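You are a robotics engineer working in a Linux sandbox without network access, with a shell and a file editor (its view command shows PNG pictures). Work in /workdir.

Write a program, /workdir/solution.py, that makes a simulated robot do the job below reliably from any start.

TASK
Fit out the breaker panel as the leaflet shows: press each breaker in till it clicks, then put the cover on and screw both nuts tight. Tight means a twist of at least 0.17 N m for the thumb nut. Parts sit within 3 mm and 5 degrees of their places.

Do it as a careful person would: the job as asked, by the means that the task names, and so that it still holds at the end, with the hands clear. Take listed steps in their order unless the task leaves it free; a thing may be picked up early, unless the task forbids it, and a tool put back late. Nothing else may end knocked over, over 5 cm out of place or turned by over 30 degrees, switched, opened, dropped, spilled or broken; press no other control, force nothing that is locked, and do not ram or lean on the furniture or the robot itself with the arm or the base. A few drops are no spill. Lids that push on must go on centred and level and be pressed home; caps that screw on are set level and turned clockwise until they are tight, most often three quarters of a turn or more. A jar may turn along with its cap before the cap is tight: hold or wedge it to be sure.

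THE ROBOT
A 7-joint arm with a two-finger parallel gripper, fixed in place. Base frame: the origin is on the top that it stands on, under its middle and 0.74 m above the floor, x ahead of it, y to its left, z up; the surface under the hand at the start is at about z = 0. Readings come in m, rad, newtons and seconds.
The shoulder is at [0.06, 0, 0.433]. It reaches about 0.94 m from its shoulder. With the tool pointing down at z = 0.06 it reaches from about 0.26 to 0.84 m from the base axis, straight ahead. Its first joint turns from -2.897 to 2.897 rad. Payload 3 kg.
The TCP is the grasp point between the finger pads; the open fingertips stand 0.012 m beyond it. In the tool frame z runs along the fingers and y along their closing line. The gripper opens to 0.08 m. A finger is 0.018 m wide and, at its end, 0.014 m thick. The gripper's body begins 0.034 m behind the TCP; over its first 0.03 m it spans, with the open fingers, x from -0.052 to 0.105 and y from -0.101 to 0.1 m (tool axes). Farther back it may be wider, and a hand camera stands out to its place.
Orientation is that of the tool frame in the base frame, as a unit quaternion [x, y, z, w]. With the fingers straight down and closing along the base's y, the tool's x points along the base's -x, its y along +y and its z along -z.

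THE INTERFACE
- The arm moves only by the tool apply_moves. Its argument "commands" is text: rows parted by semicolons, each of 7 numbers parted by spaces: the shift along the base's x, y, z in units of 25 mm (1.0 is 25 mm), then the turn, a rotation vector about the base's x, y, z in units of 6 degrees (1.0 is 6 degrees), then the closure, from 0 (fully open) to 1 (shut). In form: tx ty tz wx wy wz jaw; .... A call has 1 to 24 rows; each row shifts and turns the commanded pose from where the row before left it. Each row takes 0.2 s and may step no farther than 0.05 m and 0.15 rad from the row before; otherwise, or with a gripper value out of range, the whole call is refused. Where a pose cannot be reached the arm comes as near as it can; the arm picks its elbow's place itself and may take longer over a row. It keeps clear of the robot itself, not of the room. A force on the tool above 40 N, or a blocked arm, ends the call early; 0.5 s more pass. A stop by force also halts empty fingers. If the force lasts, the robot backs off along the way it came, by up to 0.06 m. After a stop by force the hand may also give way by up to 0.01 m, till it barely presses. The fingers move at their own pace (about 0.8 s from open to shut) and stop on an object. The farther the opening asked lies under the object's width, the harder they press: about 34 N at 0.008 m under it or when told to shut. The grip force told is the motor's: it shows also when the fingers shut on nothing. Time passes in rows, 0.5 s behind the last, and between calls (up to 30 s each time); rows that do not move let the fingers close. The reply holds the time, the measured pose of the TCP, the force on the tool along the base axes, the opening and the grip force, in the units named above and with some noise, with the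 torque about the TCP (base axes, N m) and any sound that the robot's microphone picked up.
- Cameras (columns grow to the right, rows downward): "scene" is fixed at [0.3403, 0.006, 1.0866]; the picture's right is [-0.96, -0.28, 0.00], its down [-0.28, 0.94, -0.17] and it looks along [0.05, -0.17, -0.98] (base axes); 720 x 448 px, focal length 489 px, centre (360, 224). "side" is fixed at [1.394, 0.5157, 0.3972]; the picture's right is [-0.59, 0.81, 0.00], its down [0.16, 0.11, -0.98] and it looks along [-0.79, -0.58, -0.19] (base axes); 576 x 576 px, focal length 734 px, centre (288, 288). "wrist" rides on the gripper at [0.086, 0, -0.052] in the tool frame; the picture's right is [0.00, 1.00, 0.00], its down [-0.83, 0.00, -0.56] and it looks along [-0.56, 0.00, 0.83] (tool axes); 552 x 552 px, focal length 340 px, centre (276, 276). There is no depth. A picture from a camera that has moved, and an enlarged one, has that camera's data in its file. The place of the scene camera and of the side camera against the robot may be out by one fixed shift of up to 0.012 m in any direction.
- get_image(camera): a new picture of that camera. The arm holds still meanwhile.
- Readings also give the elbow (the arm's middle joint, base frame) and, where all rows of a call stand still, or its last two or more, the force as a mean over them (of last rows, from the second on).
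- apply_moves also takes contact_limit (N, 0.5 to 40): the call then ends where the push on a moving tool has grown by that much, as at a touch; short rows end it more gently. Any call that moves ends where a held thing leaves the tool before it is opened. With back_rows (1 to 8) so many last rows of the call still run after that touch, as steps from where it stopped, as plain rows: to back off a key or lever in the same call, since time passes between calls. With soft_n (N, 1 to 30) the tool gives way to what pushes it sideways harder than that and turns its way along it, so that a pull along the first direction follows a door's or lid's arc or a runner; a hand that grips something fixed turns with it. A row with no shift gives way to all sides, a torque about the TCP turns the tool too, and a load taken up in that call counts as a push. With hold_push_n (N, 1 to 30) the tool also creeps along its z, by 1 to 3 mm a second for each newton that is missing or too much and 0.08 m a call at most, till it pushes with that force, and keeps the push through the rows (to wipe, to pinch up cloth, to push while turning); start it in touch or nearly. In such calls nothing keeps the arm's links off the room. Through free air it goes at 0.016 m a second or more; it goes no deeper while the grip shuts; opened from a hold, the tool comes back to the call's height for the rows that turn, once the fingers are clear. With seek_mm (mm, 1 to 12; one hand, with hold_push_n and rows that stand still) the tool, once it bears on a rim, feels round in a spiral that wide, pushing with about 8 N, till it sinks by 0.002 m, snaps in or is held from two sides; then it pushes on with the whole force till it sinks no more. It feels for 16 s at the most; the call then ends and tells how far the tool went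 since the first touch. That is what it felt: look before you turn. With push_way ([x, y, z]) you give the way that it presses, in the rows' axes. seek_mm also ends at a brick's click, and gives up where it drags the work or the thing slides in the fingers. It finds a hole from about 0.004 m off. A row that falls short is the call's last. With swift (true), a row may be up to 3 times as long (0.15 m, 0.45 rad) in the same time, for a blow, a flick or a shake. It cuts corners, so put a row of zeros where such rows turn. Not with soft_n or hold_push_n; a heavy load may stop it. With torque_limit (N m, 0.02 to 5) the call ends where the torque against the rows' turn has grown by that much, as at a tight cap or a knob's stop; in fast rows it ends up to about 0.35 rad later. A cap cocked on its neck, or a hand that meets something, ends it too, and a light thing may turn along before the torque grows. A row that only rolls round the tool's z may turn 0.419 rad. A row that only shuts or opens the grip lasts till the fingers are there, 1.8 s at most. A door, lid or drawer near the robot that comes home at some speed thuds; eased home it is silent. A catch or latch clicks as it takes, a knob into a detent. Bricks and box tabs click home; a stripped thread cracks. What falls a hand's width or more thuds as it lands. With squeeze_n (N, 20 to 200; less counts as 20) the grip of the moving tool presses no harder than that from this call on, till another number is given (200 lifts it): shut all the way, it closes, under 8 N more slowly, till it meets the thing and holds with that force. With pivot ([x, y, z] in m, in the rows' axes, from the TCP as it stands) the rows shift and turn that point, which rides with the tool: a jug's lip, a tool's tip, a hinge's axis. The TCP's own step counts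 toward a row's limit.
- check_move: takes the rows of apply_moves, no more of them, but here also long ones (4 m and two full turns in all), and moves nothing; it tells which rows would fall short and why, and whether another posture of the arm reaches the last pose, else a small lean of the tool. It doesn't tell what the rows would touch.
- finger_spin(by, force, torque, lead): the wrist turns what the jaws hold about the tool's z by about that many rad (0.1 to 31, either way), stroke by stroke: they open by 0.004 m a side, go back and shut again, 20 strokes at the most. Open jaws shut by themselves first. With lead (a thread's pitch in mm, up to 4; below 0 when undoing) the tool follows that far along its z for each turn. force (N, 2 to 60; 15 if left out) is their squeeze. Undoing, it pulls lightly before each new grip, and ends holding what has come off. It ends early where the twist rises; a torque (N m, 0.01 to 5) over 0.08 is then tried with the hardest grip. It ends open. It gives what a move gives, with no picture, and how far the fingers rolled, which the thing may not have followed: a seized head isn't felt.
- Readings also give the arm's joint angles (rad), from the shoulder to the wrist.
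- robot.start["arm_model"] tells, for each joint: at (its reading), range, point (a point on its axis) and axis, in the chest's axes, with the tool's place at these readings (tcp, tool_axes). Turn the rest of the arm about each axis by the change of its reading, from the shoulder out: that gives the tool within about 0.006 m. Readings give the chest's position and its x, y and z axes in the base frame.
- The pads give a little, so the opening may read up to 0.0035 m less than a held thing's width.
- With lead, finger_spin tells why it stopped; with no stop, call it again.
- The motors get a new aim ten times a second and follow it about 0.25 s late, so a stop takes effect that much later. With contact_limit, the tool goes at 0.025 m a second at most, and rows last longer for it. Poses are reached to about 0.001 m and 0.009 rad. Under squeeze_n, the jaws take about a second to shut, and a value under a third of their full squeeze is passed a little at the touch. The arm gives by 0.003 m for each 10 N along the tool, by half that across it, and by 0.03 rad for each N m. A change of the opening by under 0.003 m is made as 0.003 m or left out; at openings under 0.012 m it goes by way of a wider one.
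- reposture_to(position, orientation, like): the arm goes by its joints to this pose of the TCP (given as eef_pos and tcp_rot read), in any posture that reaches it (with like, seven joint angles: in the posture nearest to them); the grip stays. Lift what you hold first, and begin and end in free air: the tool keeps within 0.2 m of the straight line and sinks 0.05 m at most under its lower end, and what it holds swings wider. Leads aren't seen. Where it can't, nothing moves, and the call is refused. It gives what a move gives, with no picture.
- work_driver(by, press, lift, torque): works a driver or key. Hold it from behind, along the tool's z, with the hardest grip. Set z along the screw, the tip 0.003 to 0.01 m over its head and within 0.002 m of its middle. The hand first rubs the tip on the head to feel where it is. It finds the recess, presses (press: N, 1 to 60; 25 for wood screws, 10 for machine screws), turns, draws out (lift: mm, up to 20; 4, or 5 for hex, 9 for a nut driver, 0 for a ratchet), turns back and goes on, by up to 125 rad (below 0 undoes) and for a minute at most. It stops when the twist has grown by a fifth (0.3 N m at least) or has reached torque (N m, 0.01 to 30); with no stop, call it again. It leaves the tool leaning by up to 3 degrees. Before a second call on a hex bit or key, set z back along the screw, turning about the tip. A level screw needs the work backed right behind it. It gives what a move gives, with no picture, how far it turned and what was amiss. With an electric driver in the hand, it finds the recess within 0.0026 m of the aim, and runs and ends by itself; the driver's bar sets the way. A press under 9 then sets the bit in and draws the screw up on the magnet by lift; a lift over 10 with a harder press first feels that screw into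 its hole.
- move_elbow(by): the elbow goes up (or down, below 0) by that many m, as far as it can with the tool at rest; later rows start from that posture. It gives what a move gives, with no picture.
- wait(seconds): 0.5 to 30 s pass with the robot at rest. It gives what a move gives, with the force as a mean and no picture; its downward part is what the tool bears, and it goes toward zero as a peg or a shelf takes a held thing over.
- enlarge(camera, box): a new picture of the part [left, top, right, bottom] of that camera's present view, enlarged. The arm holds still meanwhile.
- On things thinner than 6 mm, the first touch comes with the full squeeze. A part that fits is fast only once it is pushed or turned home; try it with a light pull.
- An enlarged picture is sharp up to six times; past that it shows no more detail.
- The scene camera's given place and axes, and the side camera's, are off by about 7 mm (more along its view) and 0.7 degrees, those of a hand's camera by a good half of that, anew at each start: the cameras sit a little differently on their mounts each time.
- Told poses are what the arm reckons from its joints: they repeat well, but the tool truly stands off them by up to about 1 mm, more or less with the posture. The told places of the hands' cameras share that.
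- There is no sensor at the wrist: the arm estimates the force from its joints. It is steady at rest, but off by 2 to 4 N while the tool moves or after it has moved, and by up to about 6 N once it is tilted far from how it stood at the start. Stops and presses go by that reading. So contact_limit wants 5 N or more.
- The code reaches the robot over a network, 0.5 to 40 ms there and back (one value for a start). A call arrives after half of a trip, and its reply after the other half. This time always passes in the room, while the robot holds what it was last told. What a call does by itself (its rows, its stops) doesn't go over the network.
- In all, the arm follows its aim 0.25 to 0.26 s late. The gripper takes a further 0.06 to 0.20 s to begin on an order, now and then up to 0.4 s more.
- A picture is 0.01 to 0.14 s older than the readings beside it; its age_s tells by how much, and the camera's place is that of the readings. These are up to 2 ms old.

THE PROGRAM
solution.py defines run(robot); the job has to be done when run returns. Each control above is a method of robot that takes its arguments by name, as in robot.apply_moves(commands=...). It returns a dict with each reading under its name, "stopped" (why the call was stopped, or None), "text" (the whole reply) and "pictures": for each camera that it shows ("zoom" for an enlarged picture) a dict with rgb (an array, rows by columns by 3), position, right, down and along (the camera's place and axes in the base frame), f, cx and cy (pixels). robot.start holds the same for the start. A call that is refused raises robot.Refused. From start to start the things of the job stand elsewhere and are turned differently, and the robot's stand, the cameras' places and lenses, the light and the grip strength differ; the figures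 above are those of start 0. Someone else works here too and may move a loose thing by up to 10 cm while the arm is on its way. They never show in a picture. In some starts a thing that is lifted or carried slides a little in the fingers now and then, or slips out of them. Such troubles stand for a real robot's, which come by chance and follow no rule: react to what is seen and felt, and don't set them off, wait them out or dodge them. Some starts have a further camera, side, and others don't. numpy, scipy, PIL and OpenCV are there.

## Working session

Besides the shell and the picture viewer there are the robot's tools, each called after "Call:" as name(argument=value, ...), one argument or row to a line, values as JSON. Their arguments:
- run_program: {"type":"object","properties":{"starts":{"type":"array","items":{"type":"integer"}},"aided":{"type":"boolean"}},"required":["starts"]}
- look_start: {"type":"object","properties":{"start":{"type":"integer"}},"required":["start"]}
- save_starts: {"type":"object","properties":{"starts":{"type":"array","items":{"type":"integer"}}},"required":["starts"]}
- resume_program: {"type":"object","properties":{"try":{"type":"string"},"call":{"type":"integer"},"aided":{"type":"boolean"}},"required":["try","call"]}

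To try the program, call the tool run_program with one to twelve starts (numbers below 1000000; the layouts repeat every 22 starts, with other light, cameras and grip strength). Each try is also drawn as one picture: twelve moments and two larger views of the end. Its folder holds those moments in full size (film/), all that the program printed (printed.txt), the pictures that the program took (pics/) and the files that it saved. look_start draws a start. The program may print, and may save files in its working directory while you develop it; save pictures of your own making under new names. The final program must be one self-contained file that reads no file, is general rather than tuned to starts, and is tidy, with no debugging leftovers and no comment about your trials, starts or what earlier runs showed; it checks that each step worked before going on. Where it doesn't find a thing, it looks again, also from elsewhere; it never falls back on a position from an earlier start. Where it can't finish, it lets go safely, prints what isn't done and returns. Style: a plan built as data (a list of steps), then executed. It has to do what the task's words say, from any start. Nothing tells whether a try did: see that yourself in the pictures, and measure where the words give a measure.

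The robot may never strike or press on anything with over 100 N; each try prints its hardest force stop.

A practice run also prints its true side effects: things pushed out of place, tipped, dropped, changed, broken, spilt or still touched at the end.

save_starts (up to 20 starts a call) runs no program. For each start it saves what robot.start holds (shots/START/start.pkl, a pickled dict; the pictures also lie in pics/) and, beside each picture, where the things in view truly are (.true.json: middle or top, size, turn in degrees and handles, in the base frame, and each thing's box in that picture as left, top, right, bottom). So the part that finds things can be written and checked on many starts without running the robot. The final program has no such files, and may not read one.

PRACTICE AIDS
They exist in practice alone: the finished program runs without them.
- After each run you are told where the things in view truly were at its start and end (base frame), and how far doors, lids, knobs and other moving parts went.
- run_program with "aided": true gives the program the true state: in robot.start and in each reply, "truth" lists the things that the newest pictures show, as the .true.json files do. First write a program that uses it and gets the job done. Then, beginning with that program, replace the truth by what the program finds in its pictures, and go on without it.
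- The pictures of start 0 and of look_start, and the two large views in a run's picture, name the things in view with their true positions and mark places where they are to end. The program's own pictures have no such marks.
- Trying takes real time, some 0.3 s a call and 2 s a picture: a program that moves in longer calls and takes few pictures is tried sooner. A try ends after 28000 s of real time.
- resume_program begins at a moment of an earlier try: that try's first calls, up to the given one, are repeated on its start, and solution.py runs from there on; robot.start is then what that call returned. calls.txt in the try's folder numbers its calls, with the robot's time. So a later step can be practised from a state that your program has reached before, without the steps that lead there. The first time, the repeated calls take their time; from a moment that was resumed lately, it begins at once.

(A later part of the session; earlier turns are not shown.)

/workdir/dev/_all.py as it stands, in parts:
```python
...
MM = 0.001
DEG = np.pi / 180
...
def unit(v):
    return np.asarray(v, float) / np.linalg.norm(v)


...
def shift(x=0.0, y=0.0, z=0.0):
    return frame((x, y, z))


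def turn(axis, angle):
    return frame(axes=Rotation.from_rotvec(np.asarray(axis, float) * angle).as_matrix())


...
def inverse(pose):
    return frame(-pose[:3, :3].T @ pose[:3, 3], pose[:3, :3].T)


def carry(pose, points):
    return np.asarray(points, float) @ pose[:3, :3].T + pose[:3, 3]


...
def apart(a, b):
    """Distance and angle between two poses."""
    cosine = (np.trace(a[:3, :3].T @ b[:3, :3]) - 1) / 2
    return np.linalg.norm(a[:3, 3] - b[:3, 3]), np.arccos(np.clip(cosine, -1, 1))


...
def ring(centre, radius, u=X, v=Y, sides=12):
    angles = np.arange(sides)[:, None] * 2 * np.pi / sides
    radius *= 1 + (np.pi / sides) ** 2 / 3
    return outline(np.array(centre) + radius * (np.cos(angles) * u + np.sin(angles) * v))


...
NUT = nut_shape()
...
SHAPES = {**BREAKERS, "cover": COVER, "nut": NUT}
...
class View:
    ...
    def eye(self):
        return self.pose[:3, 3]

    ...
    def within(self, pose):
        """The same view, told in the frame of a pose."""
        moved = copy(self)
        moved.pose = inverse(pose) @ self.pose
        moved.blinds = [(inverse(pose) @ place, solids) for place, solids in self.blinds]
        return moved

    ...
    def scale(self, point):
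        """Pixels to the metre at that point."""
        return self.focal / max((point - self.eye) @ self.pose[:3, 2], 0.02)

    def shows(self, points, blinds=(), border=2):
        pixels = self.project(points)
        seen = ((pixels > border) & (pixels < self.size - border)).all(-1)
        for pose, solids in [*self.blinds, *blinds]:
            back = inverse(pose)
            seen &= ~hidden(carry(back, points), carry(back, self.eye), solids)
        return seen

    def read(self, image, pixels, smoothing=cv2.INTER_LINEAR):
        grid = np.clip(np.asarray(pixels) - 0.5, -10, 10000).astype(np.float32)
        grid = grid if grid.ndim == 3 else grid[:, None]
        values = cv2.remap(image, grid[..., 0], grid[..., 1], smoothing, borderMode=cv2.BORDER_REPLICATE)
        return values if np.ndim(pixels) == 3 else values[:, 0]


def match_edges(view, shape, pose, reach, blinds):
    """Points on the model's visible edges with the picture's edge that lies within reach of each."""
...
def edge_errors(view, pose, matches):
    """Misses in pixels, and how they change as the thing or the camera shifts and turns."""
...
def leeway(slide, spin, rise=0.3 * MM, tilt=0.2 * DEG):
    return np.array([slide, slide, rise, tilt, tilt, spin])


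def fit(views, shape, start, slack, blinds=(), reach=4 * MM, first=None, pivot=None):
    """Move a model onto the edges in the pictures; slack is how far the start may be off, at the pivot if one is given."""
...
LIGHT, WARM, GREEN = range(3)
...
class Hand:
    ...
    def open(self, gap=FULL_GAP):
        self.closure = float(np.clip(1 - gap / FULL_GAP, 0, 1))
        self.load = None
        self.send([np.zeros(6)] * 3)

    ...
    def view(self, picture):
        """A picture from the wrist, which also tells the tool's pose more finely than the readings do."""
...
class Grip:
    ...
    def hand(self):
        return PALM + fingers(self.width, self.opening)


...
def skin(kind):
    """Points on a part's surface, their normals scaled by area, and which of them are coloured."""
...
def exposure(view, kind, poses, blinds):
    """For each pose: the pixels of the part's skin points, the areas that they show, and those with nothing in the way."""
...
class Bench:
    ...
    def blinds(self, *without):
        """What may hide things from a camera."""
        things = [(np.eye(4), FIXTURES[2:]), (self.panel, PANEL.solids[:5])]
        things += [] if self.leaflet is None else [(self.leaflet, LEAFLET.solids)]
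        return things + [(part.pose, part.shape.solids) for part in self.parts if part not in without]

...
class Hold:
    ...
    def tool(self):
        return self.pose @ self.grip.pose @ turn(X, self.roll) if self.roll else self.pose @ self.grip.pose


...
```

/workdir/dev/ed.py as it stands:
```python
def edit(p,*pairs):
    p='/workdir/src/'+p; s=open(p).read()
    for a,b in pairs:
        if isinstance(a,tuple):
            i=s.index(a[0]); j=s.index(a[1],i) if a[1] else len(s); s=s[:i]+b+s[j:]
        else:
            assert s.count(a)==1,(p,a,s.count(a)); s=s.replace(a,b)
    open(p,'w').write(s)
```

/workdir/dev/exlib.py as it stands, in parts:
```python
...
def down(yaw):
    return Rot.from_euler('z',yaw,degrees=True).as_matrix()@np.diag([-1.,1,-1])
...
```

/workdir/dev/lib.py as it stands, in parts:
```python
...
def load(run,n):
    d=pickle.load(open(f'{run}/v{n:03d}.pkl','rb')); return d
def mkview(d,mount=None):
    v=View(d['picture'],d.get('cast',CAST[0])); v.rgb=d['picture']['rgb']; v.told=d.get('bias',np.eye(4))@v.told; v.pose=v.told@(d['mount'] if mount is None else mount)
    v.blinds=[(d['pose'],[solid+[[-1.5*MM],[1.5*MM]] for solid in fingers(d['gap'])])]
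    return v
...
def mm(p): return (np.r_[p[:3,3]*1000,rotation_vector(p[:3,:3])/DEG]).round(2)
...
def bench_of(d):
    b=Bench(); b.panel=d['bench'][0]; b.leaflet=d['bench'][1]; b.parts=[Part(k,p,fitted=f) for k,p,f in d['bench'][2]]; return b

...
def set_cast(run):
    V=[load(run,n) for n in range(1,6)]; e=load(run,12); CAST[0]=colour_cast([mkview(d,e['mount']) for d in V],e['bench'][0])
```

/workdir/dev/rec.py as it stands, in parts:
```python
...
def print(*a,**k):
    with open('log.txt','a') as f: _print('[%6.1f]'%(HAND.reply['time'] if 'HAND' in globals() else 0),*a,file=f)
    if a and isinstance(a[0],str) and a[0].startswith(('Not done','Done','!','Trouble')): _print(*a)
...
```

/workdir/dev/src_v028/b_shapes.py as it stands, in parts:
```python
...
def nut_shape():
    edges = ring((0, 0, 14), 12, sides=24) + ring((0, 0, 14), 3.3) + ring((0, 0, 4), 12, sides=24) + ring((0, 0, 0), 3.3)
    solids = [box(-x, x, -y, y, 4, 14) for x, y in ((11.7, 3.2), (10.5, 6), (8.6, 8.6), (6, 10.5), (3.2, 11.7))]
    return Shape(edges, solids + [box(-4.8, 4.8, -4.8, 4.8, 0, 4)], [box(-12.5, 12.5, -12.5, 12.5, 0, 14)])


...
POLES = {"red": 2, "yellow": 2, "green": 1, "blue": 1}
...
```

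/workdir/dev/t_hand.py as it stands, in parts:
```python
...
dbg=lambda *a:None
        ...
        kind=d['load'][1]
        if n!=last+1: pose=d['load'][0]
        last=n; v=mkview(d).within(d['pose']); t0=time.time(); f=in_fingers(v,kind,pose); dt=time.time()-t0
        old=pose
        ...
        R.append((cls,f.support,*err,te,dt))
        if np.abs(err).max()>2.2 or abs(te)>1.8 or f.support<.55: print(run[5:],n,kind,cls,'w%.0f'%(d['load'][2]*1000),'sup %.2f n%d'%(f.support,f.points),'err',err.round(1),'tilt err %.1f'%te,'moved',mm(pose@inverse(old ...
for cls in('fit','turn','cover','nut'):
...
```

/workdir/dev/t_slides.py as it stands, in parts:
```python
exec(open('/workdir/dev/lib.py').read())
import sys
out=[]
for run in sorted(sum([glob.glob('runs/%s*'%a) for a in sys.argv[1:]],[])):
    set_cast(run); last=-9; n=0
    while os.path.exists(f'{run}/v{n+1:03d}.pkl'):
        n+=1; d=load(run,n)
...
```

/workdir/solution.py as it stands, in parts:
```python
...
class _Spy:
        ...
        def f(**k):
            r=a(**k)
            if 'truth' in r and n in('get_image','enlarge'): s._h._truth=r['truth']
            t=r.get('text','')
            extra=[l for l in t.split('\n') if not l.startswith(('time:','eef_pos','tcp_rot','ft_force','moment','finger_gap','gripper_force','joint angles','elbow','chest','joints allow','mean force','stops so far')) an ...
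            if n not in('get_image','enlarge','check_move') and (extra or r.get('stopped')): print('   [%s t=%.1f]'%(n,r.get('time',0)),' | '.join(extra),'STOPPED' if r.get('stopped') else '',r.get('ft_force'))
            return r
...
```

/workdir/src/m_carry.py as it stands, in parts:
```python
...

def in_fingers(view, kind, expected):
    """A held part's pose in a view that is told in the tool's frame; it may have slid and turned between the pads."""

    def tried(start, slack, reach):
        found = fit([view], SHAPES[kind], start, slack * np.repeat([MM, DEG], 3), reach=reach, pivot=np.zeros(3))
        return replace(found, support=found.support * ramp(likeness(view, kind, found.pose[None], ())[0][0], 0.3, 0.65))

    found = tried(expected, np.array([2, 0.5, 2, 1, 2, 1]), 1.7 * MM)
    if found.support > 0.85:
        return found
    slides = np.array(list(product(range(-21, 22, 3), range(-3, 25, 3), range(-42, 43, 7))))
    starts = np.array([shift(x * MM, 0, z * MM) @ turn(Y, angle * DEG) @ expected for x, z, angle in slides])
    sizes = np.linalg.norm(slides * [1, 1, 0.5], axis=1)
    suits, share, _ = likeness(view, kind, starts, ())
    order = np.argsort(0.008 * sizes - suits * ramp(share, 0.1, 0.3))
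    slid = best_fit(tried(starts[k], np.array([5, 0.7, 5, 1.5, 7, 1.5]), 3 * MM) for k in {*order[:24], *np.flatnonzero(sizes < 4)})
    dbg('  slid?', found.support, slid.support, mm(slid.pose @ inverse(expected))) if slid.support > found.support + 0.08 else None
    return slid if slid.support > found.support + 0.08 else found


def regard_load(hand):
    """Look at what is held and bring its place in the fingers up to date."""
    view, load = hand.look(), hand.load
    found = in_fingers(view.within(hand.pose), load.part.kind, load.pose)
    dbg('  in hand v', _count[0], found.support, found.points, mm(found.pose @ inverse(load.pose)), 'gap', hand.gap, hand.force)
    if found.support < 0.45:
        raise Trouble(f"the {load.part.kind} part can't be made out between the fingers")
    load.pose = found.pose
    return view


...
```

View /workdir/v/a.png

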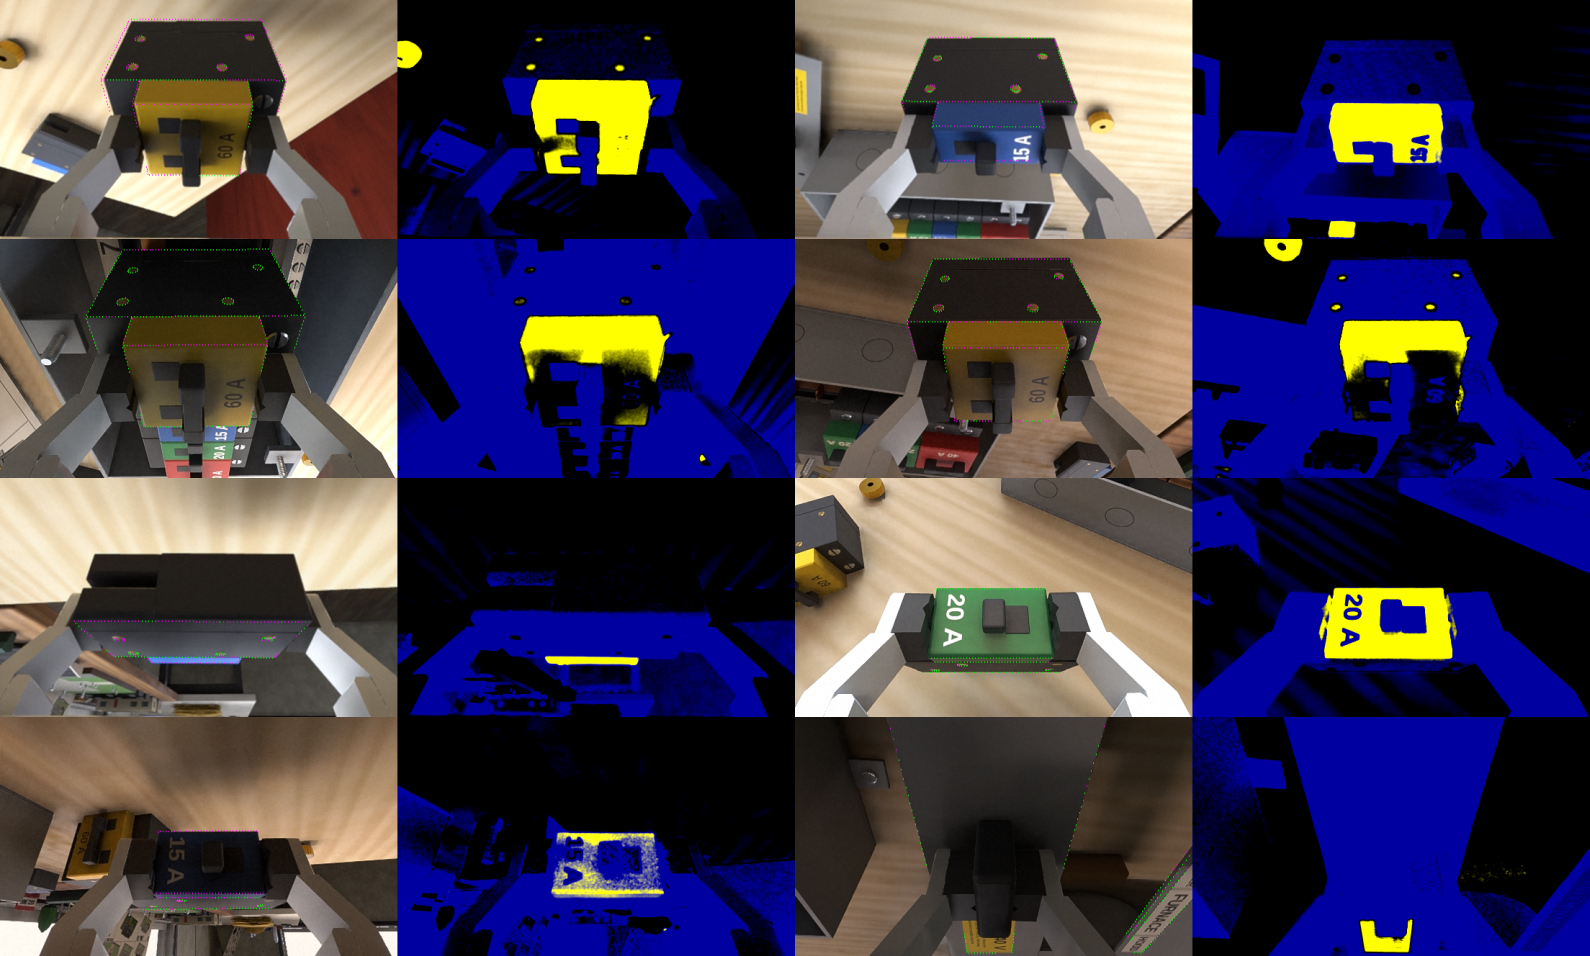

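```bash
cd /workdir && python3 - <<'E'
exec(open('dev/ed.py').read())
edit('m_carry.py',(("def in_fingers(view, kind, expected):","def regard_load"),'''def in_fingers(view, shape, expected, downs):
    """A held part's pose in a view told in the tool's frame; it may have turned and slid in one of these directions."""

    def tried(start, slack, reach):
        return fit([view], shape, start, slack * np.repeat([MM, DEG], 3), reach=reach, pivot=np.zeros(3))

    def merit(result):
        slid, turned = apart(result.pose @ inverse(expected), np.eye(4))
        return (result.support - 0.4) * result.points ** 0.5 * (1 - 8 * slid - 0.6 * turned)

    kept = tried(expected, np.array([2, 0.5, 2, 1, 2, 1]), 1.7 * MM)
    if kept.support > 0.85:
        return kept
    slides = {tuple(np.round(down[::2] * length / 2) * 2 * MM) for down in downs for length in (-2, 0, 4, 8, 12, 17, 22)}
    moved = max((tried(shift(x, 0, z) @ turn(Y, angle * DEG) @ expected, np.array([4, 0.7, 4, 1.5, 5, 1.5]), 3 * MM)
                 for x, z in slides for angle in (-14, -7, 0, 7, 14)), key=merit)
    dbg('  slid?', kept.support, moved.support, mm(moved.pose @ inverse(expected))) if merit(moved) > merit(kept) + 1 else None
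    return moved if merit(moved) > merit(kept) + 1 else kept


'''),("found = in_fingers(view.within(hand.pose), load.part.kind, load.pose)","found = in_fingers(view.within(hand.pose), load.part.shape, load.pose, (-hand.pose[2, :3], -load.taken.tool[2, :3]))"))
s=open('dev/t_hand.py').read().replace("if n!=last+1: pose=d['load'][0]","if n!=last+1: pose=d['load'][0]; g0=-d['pose'][2,:3]").replace("in_fingers(v,kind,pose)","in_fingers(v,SHAPES[kind],pose,(g0,-d['pose'][2,:3]))").replace("or f.support<.55","or f.support<.5"); open('dev/t_hand.py','w').write(s)
E
(python3 dev/t_hand.py 025 > /tmp/a.txt &  python3 dev/t_hand.py 028 > /tmp/b.txt; wait); cat /tmp/a.txt /tmp/b.txt
```

```text
025_start0 168 nut nut w24 sup 0.87 n67 err [-1.2 -0.6  0.6] tilt err -3.4 moved [ 0.48 -0.78 -0.23]
025_start1 40 blue turn w44 sup 0.91 n146 err [-2.5  0.4  1.9] tilt err 0.3 moved [-3.27  1.53 -0.18]
025_start1 95 nut nut w24 sup 0.96 n55 err [-2.8 -0.7  1.2] tilt err 0.3 moved [-0.08 -0.06 -0.23]
025_start1 96 nut nut w24 sup 0.99 n55 err [-2.4 -0.3  1.6] tilt err 0.4 moved [-0.23  0.14  0.3 ]
025_start1 97 nut nut w24 sup 0.99 n55 err [-2.6 -0.2  1.7] tilt err -0.8 moved [-0.1   0.09 -0.07]
025_start11 63 green turn w44 sup 0.92 n187 err [ 1.8 -0.2 -2.2] tilt err -0.1 moved [ 1.54 -1.61  0.49]
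025_start11 103 blue turn w44 sup 0.95 n188 err [ 4.5 -0.  -3.4] tilt err -0.4 moved [ 2.46 -2.29 -0.35]
025_start11 115 blue turn w44 sup 0.97 n183 err [ 2.1 -0.8 -2.2] tilt err -0.5 moved [ 1.13 -0.98 -0.15]
025_start13 70 green turn w44 sup 0.91 n194 err [ 2.  -0.5 -2.3] tilt err -0.3 moved [ 1.99 -0.54  0.45]
025_start13 71 green turn w44 sup 0.95 n193 err [ 3.  -1.4 -1.7] tilt err -0.6 moved [ 0.06 -0.05  0.02]
025_start13 100 blue turn w44 sup 0.90 n191 err [ 1.3 -0.5 -2.3] tilt err 0.3 moved [ 0.23 -0.12  0.07]
025_start2 40 green turn w44 sup 0.98 n193 err [-0.1  0.1 -3.8] tilt err 7.1 moved [ 1.19 -2.16 -6.86]
025_start2 86 green turn w44 sup 0.89 n215 err [ 0.4 -0.3 -3.3] tilt err 6.4 moved [ 1.19 -1.74 -6.62]
fit 112 sup [0.59 0.71 0.78] mean [-0.45 -0.07  0.19  0.27] p90 [1.03 0.61 0.92 0.6 ] time 0.87
turn 119 sup [0.77 0.83 0.93] mean [ 0.01 -0.12 -0.31  0.22] p90 [1.29 0.76 1.47 0.83] time 0.29
cover 84 sup [0.82 0.87 0.93] mean [ 0.06 -0.27  0.51  0.15] p90 [0.68 0.66 1.02 0.52] time 0.17
nut 34 sup [0.88 0.92 0.98] mean [-0.84 -0.12  0.45  0.08] p90 [1.68 0.57 1.34 0.66] time 0.05
028_start0 72 blue turn w44 sup 0.94 n105 err [-2.5  0.3  2.5] tilt err -0.2 moved [-0.24  0.12  0.26]
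028_start11 89 green turn w76 sup 0.09 n185 err [ 47.    7.4 -15.5] tilt err 8.9 moved [0. 0. 0.]
028_start3 31 green turn w44 sup 0.97 n193 err [-0.   0.6 -2.1] tilt err 4.5 moved [ 0.44 -1.6  -4.19]
028_start3 32 green turn w44 sup 0.99 n193 err [-0.6 -0.3 -2.4] tilt err 4.1 moved [ 0.07 -0.05  0.02]
fit 104 sup [0.56 0.71 0.77] mean [-0.16  0.21  0.07  0.25] p90 [0.93 0.93 0.95 0.63] time 0.7
turn 89 sup [0.67 0.83 0.96] mean [ 0.51  0.17 -0.29  0.32] p90 [1.02 0.92 1.58 0.77] time 0.26
cover 28 sup [0.87 0.9  0.94] mean [ 0.18 -0.09  0.43  0.2 ] p90 [0.84 0.76 1.14 0.51] time 0.06
nut 34 sup [0.93 0.95 0.98] mean [-0.64  0.02  0.46  0.24] p90 [1.55 0.59 1.34 0.94] time 0.01
```

```bash
cd /workdir && cat > dev/t_nut.py <<'E'
exec(open('/workdir/dev/lib.py').read())
import sys
for run in sorted(sum([glob.glob('runs/%s*'%a) for a in sys.argv[1:]],[])):
    set_cast(run); last=-9; n=0
    while os.path.exists(f'{run}/v{n+1:03d}.pkl'):
        n+=1; d=load(run,n)
        if not d['load'] or d['load'][1]!='nut': continue
        if n!=last+1:
            h=load(run,n-1); T=[t for t in h['truth'] if 'thumb' in t['name']]
            p,t=min(((p,t) for k,p,f in d['bench'][2] if k=='nut' and not f for t in T),key=lambda e:np.linalg.norm(e[0][:3,3]-d['pose'][:3,3])+np.linalg.norm(e[1]['centre']-d['pose'][:3,3]))
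            R=d['pose'][:3,:3].T; e=R@(carry(p,NUT.middle)-t['centre'])*1000
            c=carry(d['pose']@d['load'][0],NUT.middle); t2=min([t for t in d['truth'] if 'thumb' in t['name']],key=lambda t:np.linalg.norm(t['centre']-c))
            v=mkview(d).within(d['pose']); out=[]
            for sl in ([2,.5,2,1,2,1],[2,.5,.3,.5,.5,1]):
                f=fit([v],NUT,d['load'][0],sl*np.repeat([MM,DEG],3),reach=2.5*MM,pivot=np.zeros(3)); out.append((R@(carry(d['pose']@f.pose,NUT.middle)-t2['centre'])*1000).round(1))
            print(run[5:],n,'level %.1f z %.1f'%(d['bench'][0][2,3]*1000,p[2,3]*1000),'table err',e.round(1),'grip z %.1f'%(d['load'][0][2,3]*1000),'nominal err',(R@(c-t2['centre'])*1000).round(1),'fits',*out)
        last=n
E
python3 dev/t_nut.py 025 028
```

```text
025_start0 168 level -1.6 z -1.2 table err [-0.6 -0.   1.2] grip z 16.5 nominal err [-1.6 -0.2  1.4] fits [-1.2 -0.6  0.6] [-2.  -0.6  1.3]
025_start0 187 level -1.6 z -1.4 table err [-0.1 -0.2  1.4] grip z 16.5 nominal err [ 0.  -0.1  1.4] fits [-0.6 -0.3  0.7] [-1.4 -0.3  1.2]
025_start1 95 level 0.3 z -1.4 table err [-1.5 -0.6  1.4] grip z 19.0 nominal err [-2.7 -0.5  1.2] fits [-2.8 -0.7  1.2] [-2.8 -0.6  1.2]
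025_start13 113 level 1.3 z -0.4 table err [-1.3  0.4  0.4] grip z 19.0 nominal err [-1.1  0.2  0.3] fits [-1.1  0.3  0. ] [-1.3  0.3  0.2]
025_start13 122 level 1.3 z -0.5 table err [-1.2 -0.2  0.3] grip z 18.7 nominal err [-0.  -0.6 -0.9] fits [-0.8 -0.5 -0.6] [-0.6 -0.5 -0.8]
025_start13 126 level 1.3 z 1.0 table err [-0.7 -0.3 -1. ] grip z 16.5 nominal err [-0.8  0.1 -0.2] fits [-1.3  0.2  0.2] [-0.8  0.2 -0.1]
025_start2 130 level 0.7 z -0.9 table err [-1.  -0.5  0.9] grip z 19.0 nominal err [-1.5 -0.1  1.1] fits [-1.  -0.2  0.1] [-2.2 -0.1  0.9]
025_start2 138 level 0.7 z -1.1 table err [-0.7  0.1  0.9] grip z 17.9 nominal err [-2.6 -0.2  0.7] fits [-1.6 -0.2  0.4] [-1.9 -0.2  0.6]
025_start2 142 level 0.7 z 0.2 table err [-0.2 -0.3 -0.2] grip z 16.5 nominal err [ 0.3 -0.4 -0. ] fits [-0.4 -0.4 -0.1] [-0.5 -0.3 -0. ]
025_start2 146 level 0.7 z -0.4 table err [ 0.8 -0.5  0.1] grip z 17.9 nominal err [-0.2  0.2  1.6] fits [-0.1  0.2 -0. ] [-2.8  0.2  1.5]
025_start2 150 level 0.7 z 0.3 table err [ 0.   0.4 -0.3] grip z 16.5 nominal err [0.2 0.4 0.2] fits [-0.   0.4  0.5] [0.4 0.4 0.3]
025_start7 141 level 0.2 z -1.1 table err [-0.1  0.4  1.1] grip z 19.0 nominal err [-1.3 -0.3  1.8] fits [-0.8 -0.2  1.6] [-1.1 -0.2  1.8]
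025_start7 149 level -0.1 z -2.0 table err [-0.8 -0.5  2. ] grip z 19.0 nominal err [-1.4 -0.8  2. ] fits [-1.4 -0.8  1.3] [-2.2 -0.8  1.9]
028_start0 105 level -0.2 z -1.2 table err [0.3 0.  1.2] grip z 19.0 nominal err [0.7 0.1 1.4] fits [0.  0.1 1.1] [-0.2  0.   1.3]
028_start0 113 level -0.2 z -1.8 table err [-0.8  0.2  1.8] grip z 19.0 nominal err [-0.5  0.4  2.4] fits [-1.   0.3  1.9] [-1.5  0.3  2.3]
028_start1 100 level 0.9 z -1.6 table err [-1.4  0.   1.6] grip z 19.0 nominal err [-1.4 -0.2  3. ] fits [-1.7  0.   1.5] [-3.4 -0.1  2.8]
028_start1 116 level 0.9 z 1.4 table err [-74.5 -31.3  44.9] grip z 18.5 nominal err [ 0.2 -0.2 -1.2] fits [-1.  -0.   0.8] [ 1.   0.  -1.1]
028_start1 120 level 0.9 z 0.4 table err [ 1.   0.2 -0.4] grip z 16.5 nominal err [ 0.1  0.4 -1.3] fits [-0.7  0.6  0.3] [ 1.4  0.5 -1.2]
028_start3 85 level 0.3 z -1.3 table err [-1.   0.8  1.3] grip z 19.0 nominal err [-1.7  0.3  1.6] fits [-0.9  0.4  1. ] [-1.5  0.4  1.5]
028_start3 93 level 0.3 z -1.5 table err [ 0.1 -0.5  1.5] grip z 19.0 nominal err [ 0.2 -0.2  2.6] fits [-0.4 -0.1  1.4] [-2.  -0.1  2.4]
028_start4 128 level 1.3 z -0.2 table err [-0.3 -0.9  0.2] grip z 19.0 nominal err [ 0.2 -0.6  0.3] fits [ 0.2 -0.5 -0.3] [-0.4 -0.5  0.2]
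028_start4 136 level 1.3 z -0.1 table err [ 0.4 -0.9  0.1] grip z 19.0 nominal err [ 0.5 -0.8  0.5] fits [ 0.1 -0.6  0.1] [-0.3 -0.7  0.4]
028_start5 86 level 1.6 z 0.3 table err [-0.8 -0.8 -0.3] grip z 19.0 nominal err [-0.7 -0.9 -1.7] fits [-0.9 -0.6 -0.9] [-0.1 -0.7 -1.6]
028_start5 94 level 1.6 z 0.4 table err [1.6 1.1 0. ] grip z 18.7 nominal err [ 0.7  0.9 -0.4] fits [ 0.1  1.2 -0.2] [ 0.1  1.2 -0.3]
028_start5 98 level 1.6 z 1.1 table err [-1.  -0.8 -1.1] grip z 16.5 nominal err [-0.6 -0.1 -1.4] fits [-1.2  0.2 -0.7] [-0.4  0.2 -1.3]
```

```bash
cd /workdir && cat > dev/t_nut2.py <<'E'
exec(open('/workdir/dev/lib.py').read())
S=[]
for run in sorted(glob.glob('runs/025*')+glob.glob('runs/028*')):
    set_cast(run); n=10
    while os.path.exists(f'{run}/v{n+1:03d}.pkl'):
        n+=1; d=load(run,n)
        if not d['truth'] or d['picture']['f']>400: continue
        for t in d['truth']:
            if 'thumb' not in t['name'] or t.get('tilt',0)>1: continue
            c=np.array(t['centre']); dist=np.linalg.norm(c-mkview(d).eye) if np.linalg.norm(c-d['pose'][:3,3])<.1 else 9
            if dist<.2:
                v=mkview(d); 
                if v.shows(c[None]+[0,0,.008])[0]: S.append((v,shift(*c-[0,0,.007]),'hand' if np.linalg.norm(c-d['pose'][:3,3])<.02 else 'hover'))
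print(len(S))
for r1,z1,r2,z2,rh in ((12,14,12,4,3.3),(11.87,14,11.87,4,3.3),(11.8,14,12,4,3.3),(11.7,14,12,4,3.3),(11.87,13.8,11.87,4.2,3.3),(11.95,13.6,11.95,4.4,3.3),(11.87,13.8,11.87,4.2,3.1),(11.8,13.9,11.8,4.1,3.3)):
    sh=replace(NUT,edges=ring((0,0,z1),r1,sides=24)+ring((0,0,14),rh)+ring((0,0,z2),r2,sides=24)+ring((0,0,0),3.3))
    out={'hand':[],'hover':[]}
    for v,p,c in S:
        f=fit([v],sh,p,leeway(5*MM,1e-3,8*MM),(),1.7*MM); ray=unit(p[:3,3]-v.eye); e=(f.pose-p)[:3,3]*1000
        m=match_edges(v,sh,f.pose,2,()); rms=np.sqrt(np.mean(np.minimum(edge_errors(v,f.pose,m)[0]**2,1)))
        out[c].append((e@ray,e[2],f.support,rms))
    print((r1,z1,r2,z2,rh),' | '.join('%s along %.2f±%.2f z %.2f sup %.3f rms %.3f'%(k,np.mean(a,0)[0],np.std(a,0)[0],*np.mean(a,0)[1:]) for k,a in out.items()))
E
python3 dev/t_nut2.py
```

```text
207
(12, 14, 12, 4, 3.3) hand along 0.48±0.82 z -0.26 sup 0.975 rms 0.356 | hover along 1.19±1.12 z -1.07 sup 0.905 rms 0.420
(11.87, 14, 11.87, 4, 3.3) hand along -0.32±0.82 z 0.19 sup 0.975 rms 0.363 | hover along -0.04±1.10 z -0.04 sup 0.903 rms 0.428
(11.8, 14, 12, 4, 3.3) hand along -0.26±0.91 z 0.18 sup 0.966 rms 0.428 | hover along -0.29±1.16 z 0.20 sup 0.882 rms 0.464
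(11.7, 14, 12, 4, 3.3) hand along -0.57±0.92 z 0.37 sup 0.945 rms 0.508 | hover along -0.98±1.14 z 0.79 sup 0.865 rms 0.505
(11.87, 13.8, 11.87, 4.2, 3.3) hand along -1.29±0.80 z 0.79 sup 0.970 rms 0.457 | hover along -0.51±1.09 z 0.38 sup 0.901 rms 0.446
(11.95, 13.6, 11.95, 4.4, 3.3) hand along -1.86±0.78 z 1.15 sup 0.880 rms 0.572 | hover along -0.21±1.13 z 0.14 sup 0.894 rms 0.480
(11.87, 13.8, 11.87, 4.2, 3.1) hand along -1.34±0.78 z 0.81 sup 0.976 rms 0.428 | hover along -0.67±1.06 z 0.51 sup 0.913 rms 0.402
(11.8, 13.9, 11.8, 4.1, 3.3) hand along -1.25±0.81 z 0.74 sup 0.975 rms 0.382 | hover along -0.94±1.12 z 0.72 sup 0.901 rms 0.440
```

```bash
cd /workdir && python3 - <<'E'
exec(open('dev/ed.py').read())
edit('b_shapes.py',("edges = ring((0, 0, 14), 12, sides=24) + ring((0, 0, 14), 3.3) + ring((0, 0, 4), 12, sides=24) + ring((0, 0, 0), 3.3)","edges = ring((0, 0, 14), 11.9, sides=24) + ring((0, 0, 4), 11.9, sides=24) + ring((0, 0, 14), 3.1) + ring((0, 0, 0), 3.1)"))
E
cat > dev/t_col.py <<'E'
exec(open('/workdir/dev/lib.py').read())
import sys
st={k:[] for k in (*POLES,'body')}
for run in sorted(glob.glob('runs/028_*')+glob.glob('runs/025_*')+glob.glob('runs/026_*')):
    set_cast(run); n=11
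    while os.path.exists(f'{run}/v{n+2:03d}.pkl'):
        n+=1; d=load(run,n)
        if d['load']: continue
        v=mkview(d); b=bench_of(load(run,n+1))
        for p in b.parts:
            if p.kind not in POLES or v.scale(p.middle)<900: continue
            if not any(p.kind in t['name'] and np.linalg.norm(t['centre']-p.middle)<.004 for t in d['truth'] or []): continue
            px,shown,_=exposure(v,p.kind,p.pose[None],b.blinds(p)); t=v.read(v.tint-np.float32(v.cast),px[0]); col=skin(p.kind)[2]
            for name,w in ((p.kind,col),('body',~col)):
                s=w&(shown[0]>0)
                if shown[0][s].sum()>200:
                    r=[]
                    for ch in (WARM,GREEN):
                        o=np.argsort(t[s,ch]); c=np.cumsum(shown[0][s][o]); c/=c[-1]; r.append(t[s,ch][o][np.searchsorted(c,.5)])
                    st[name].append(r)
for k,a in st.items(): print(k,len(a),'warm',np.percentile(np.array(a)[:,0],[0,1,5,50,95,99,100]).round(2),'green',np.percentile(np.array(a)[:,1],[0,1,5,50,95,99,100]).round(2))
E
python3 dev/t_col.py
```

```text
red 616 warm [-0.05  0.08  0.5   0.92  1.16  1.26  1.3 ] green [-1.07 -1.01 -0.96 -0.78 -0.5  -0.05 -0.01]
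yellow 551 warm [0.01 0.08 0.78 1.19 1.42 1.51 1.6 ] green [0.01 0.03 0.47 0.79 1.07 1.15 1.19]
green 925 warm [-0.71 -0.42 -0.32 -0.17 -0.01  0.93  1.04] green [-0.58 -0.32  0.51  0.97  1.26  1.38  1.46]
blue 1057 warm [-1.3  -1.16 -1.02 -0.77 -0.49 -0.29  0.09] green [-0.19 -0.18 -0.17 -0.12 -0.04  0.05  0.08]
body 3377 warm [-0.81 -0.32 -0.13 -0.02  0.19  0.54  1.13] green [-0.84 -0.17 -0.04 -0.02  0.05  0.47  0.99]
```

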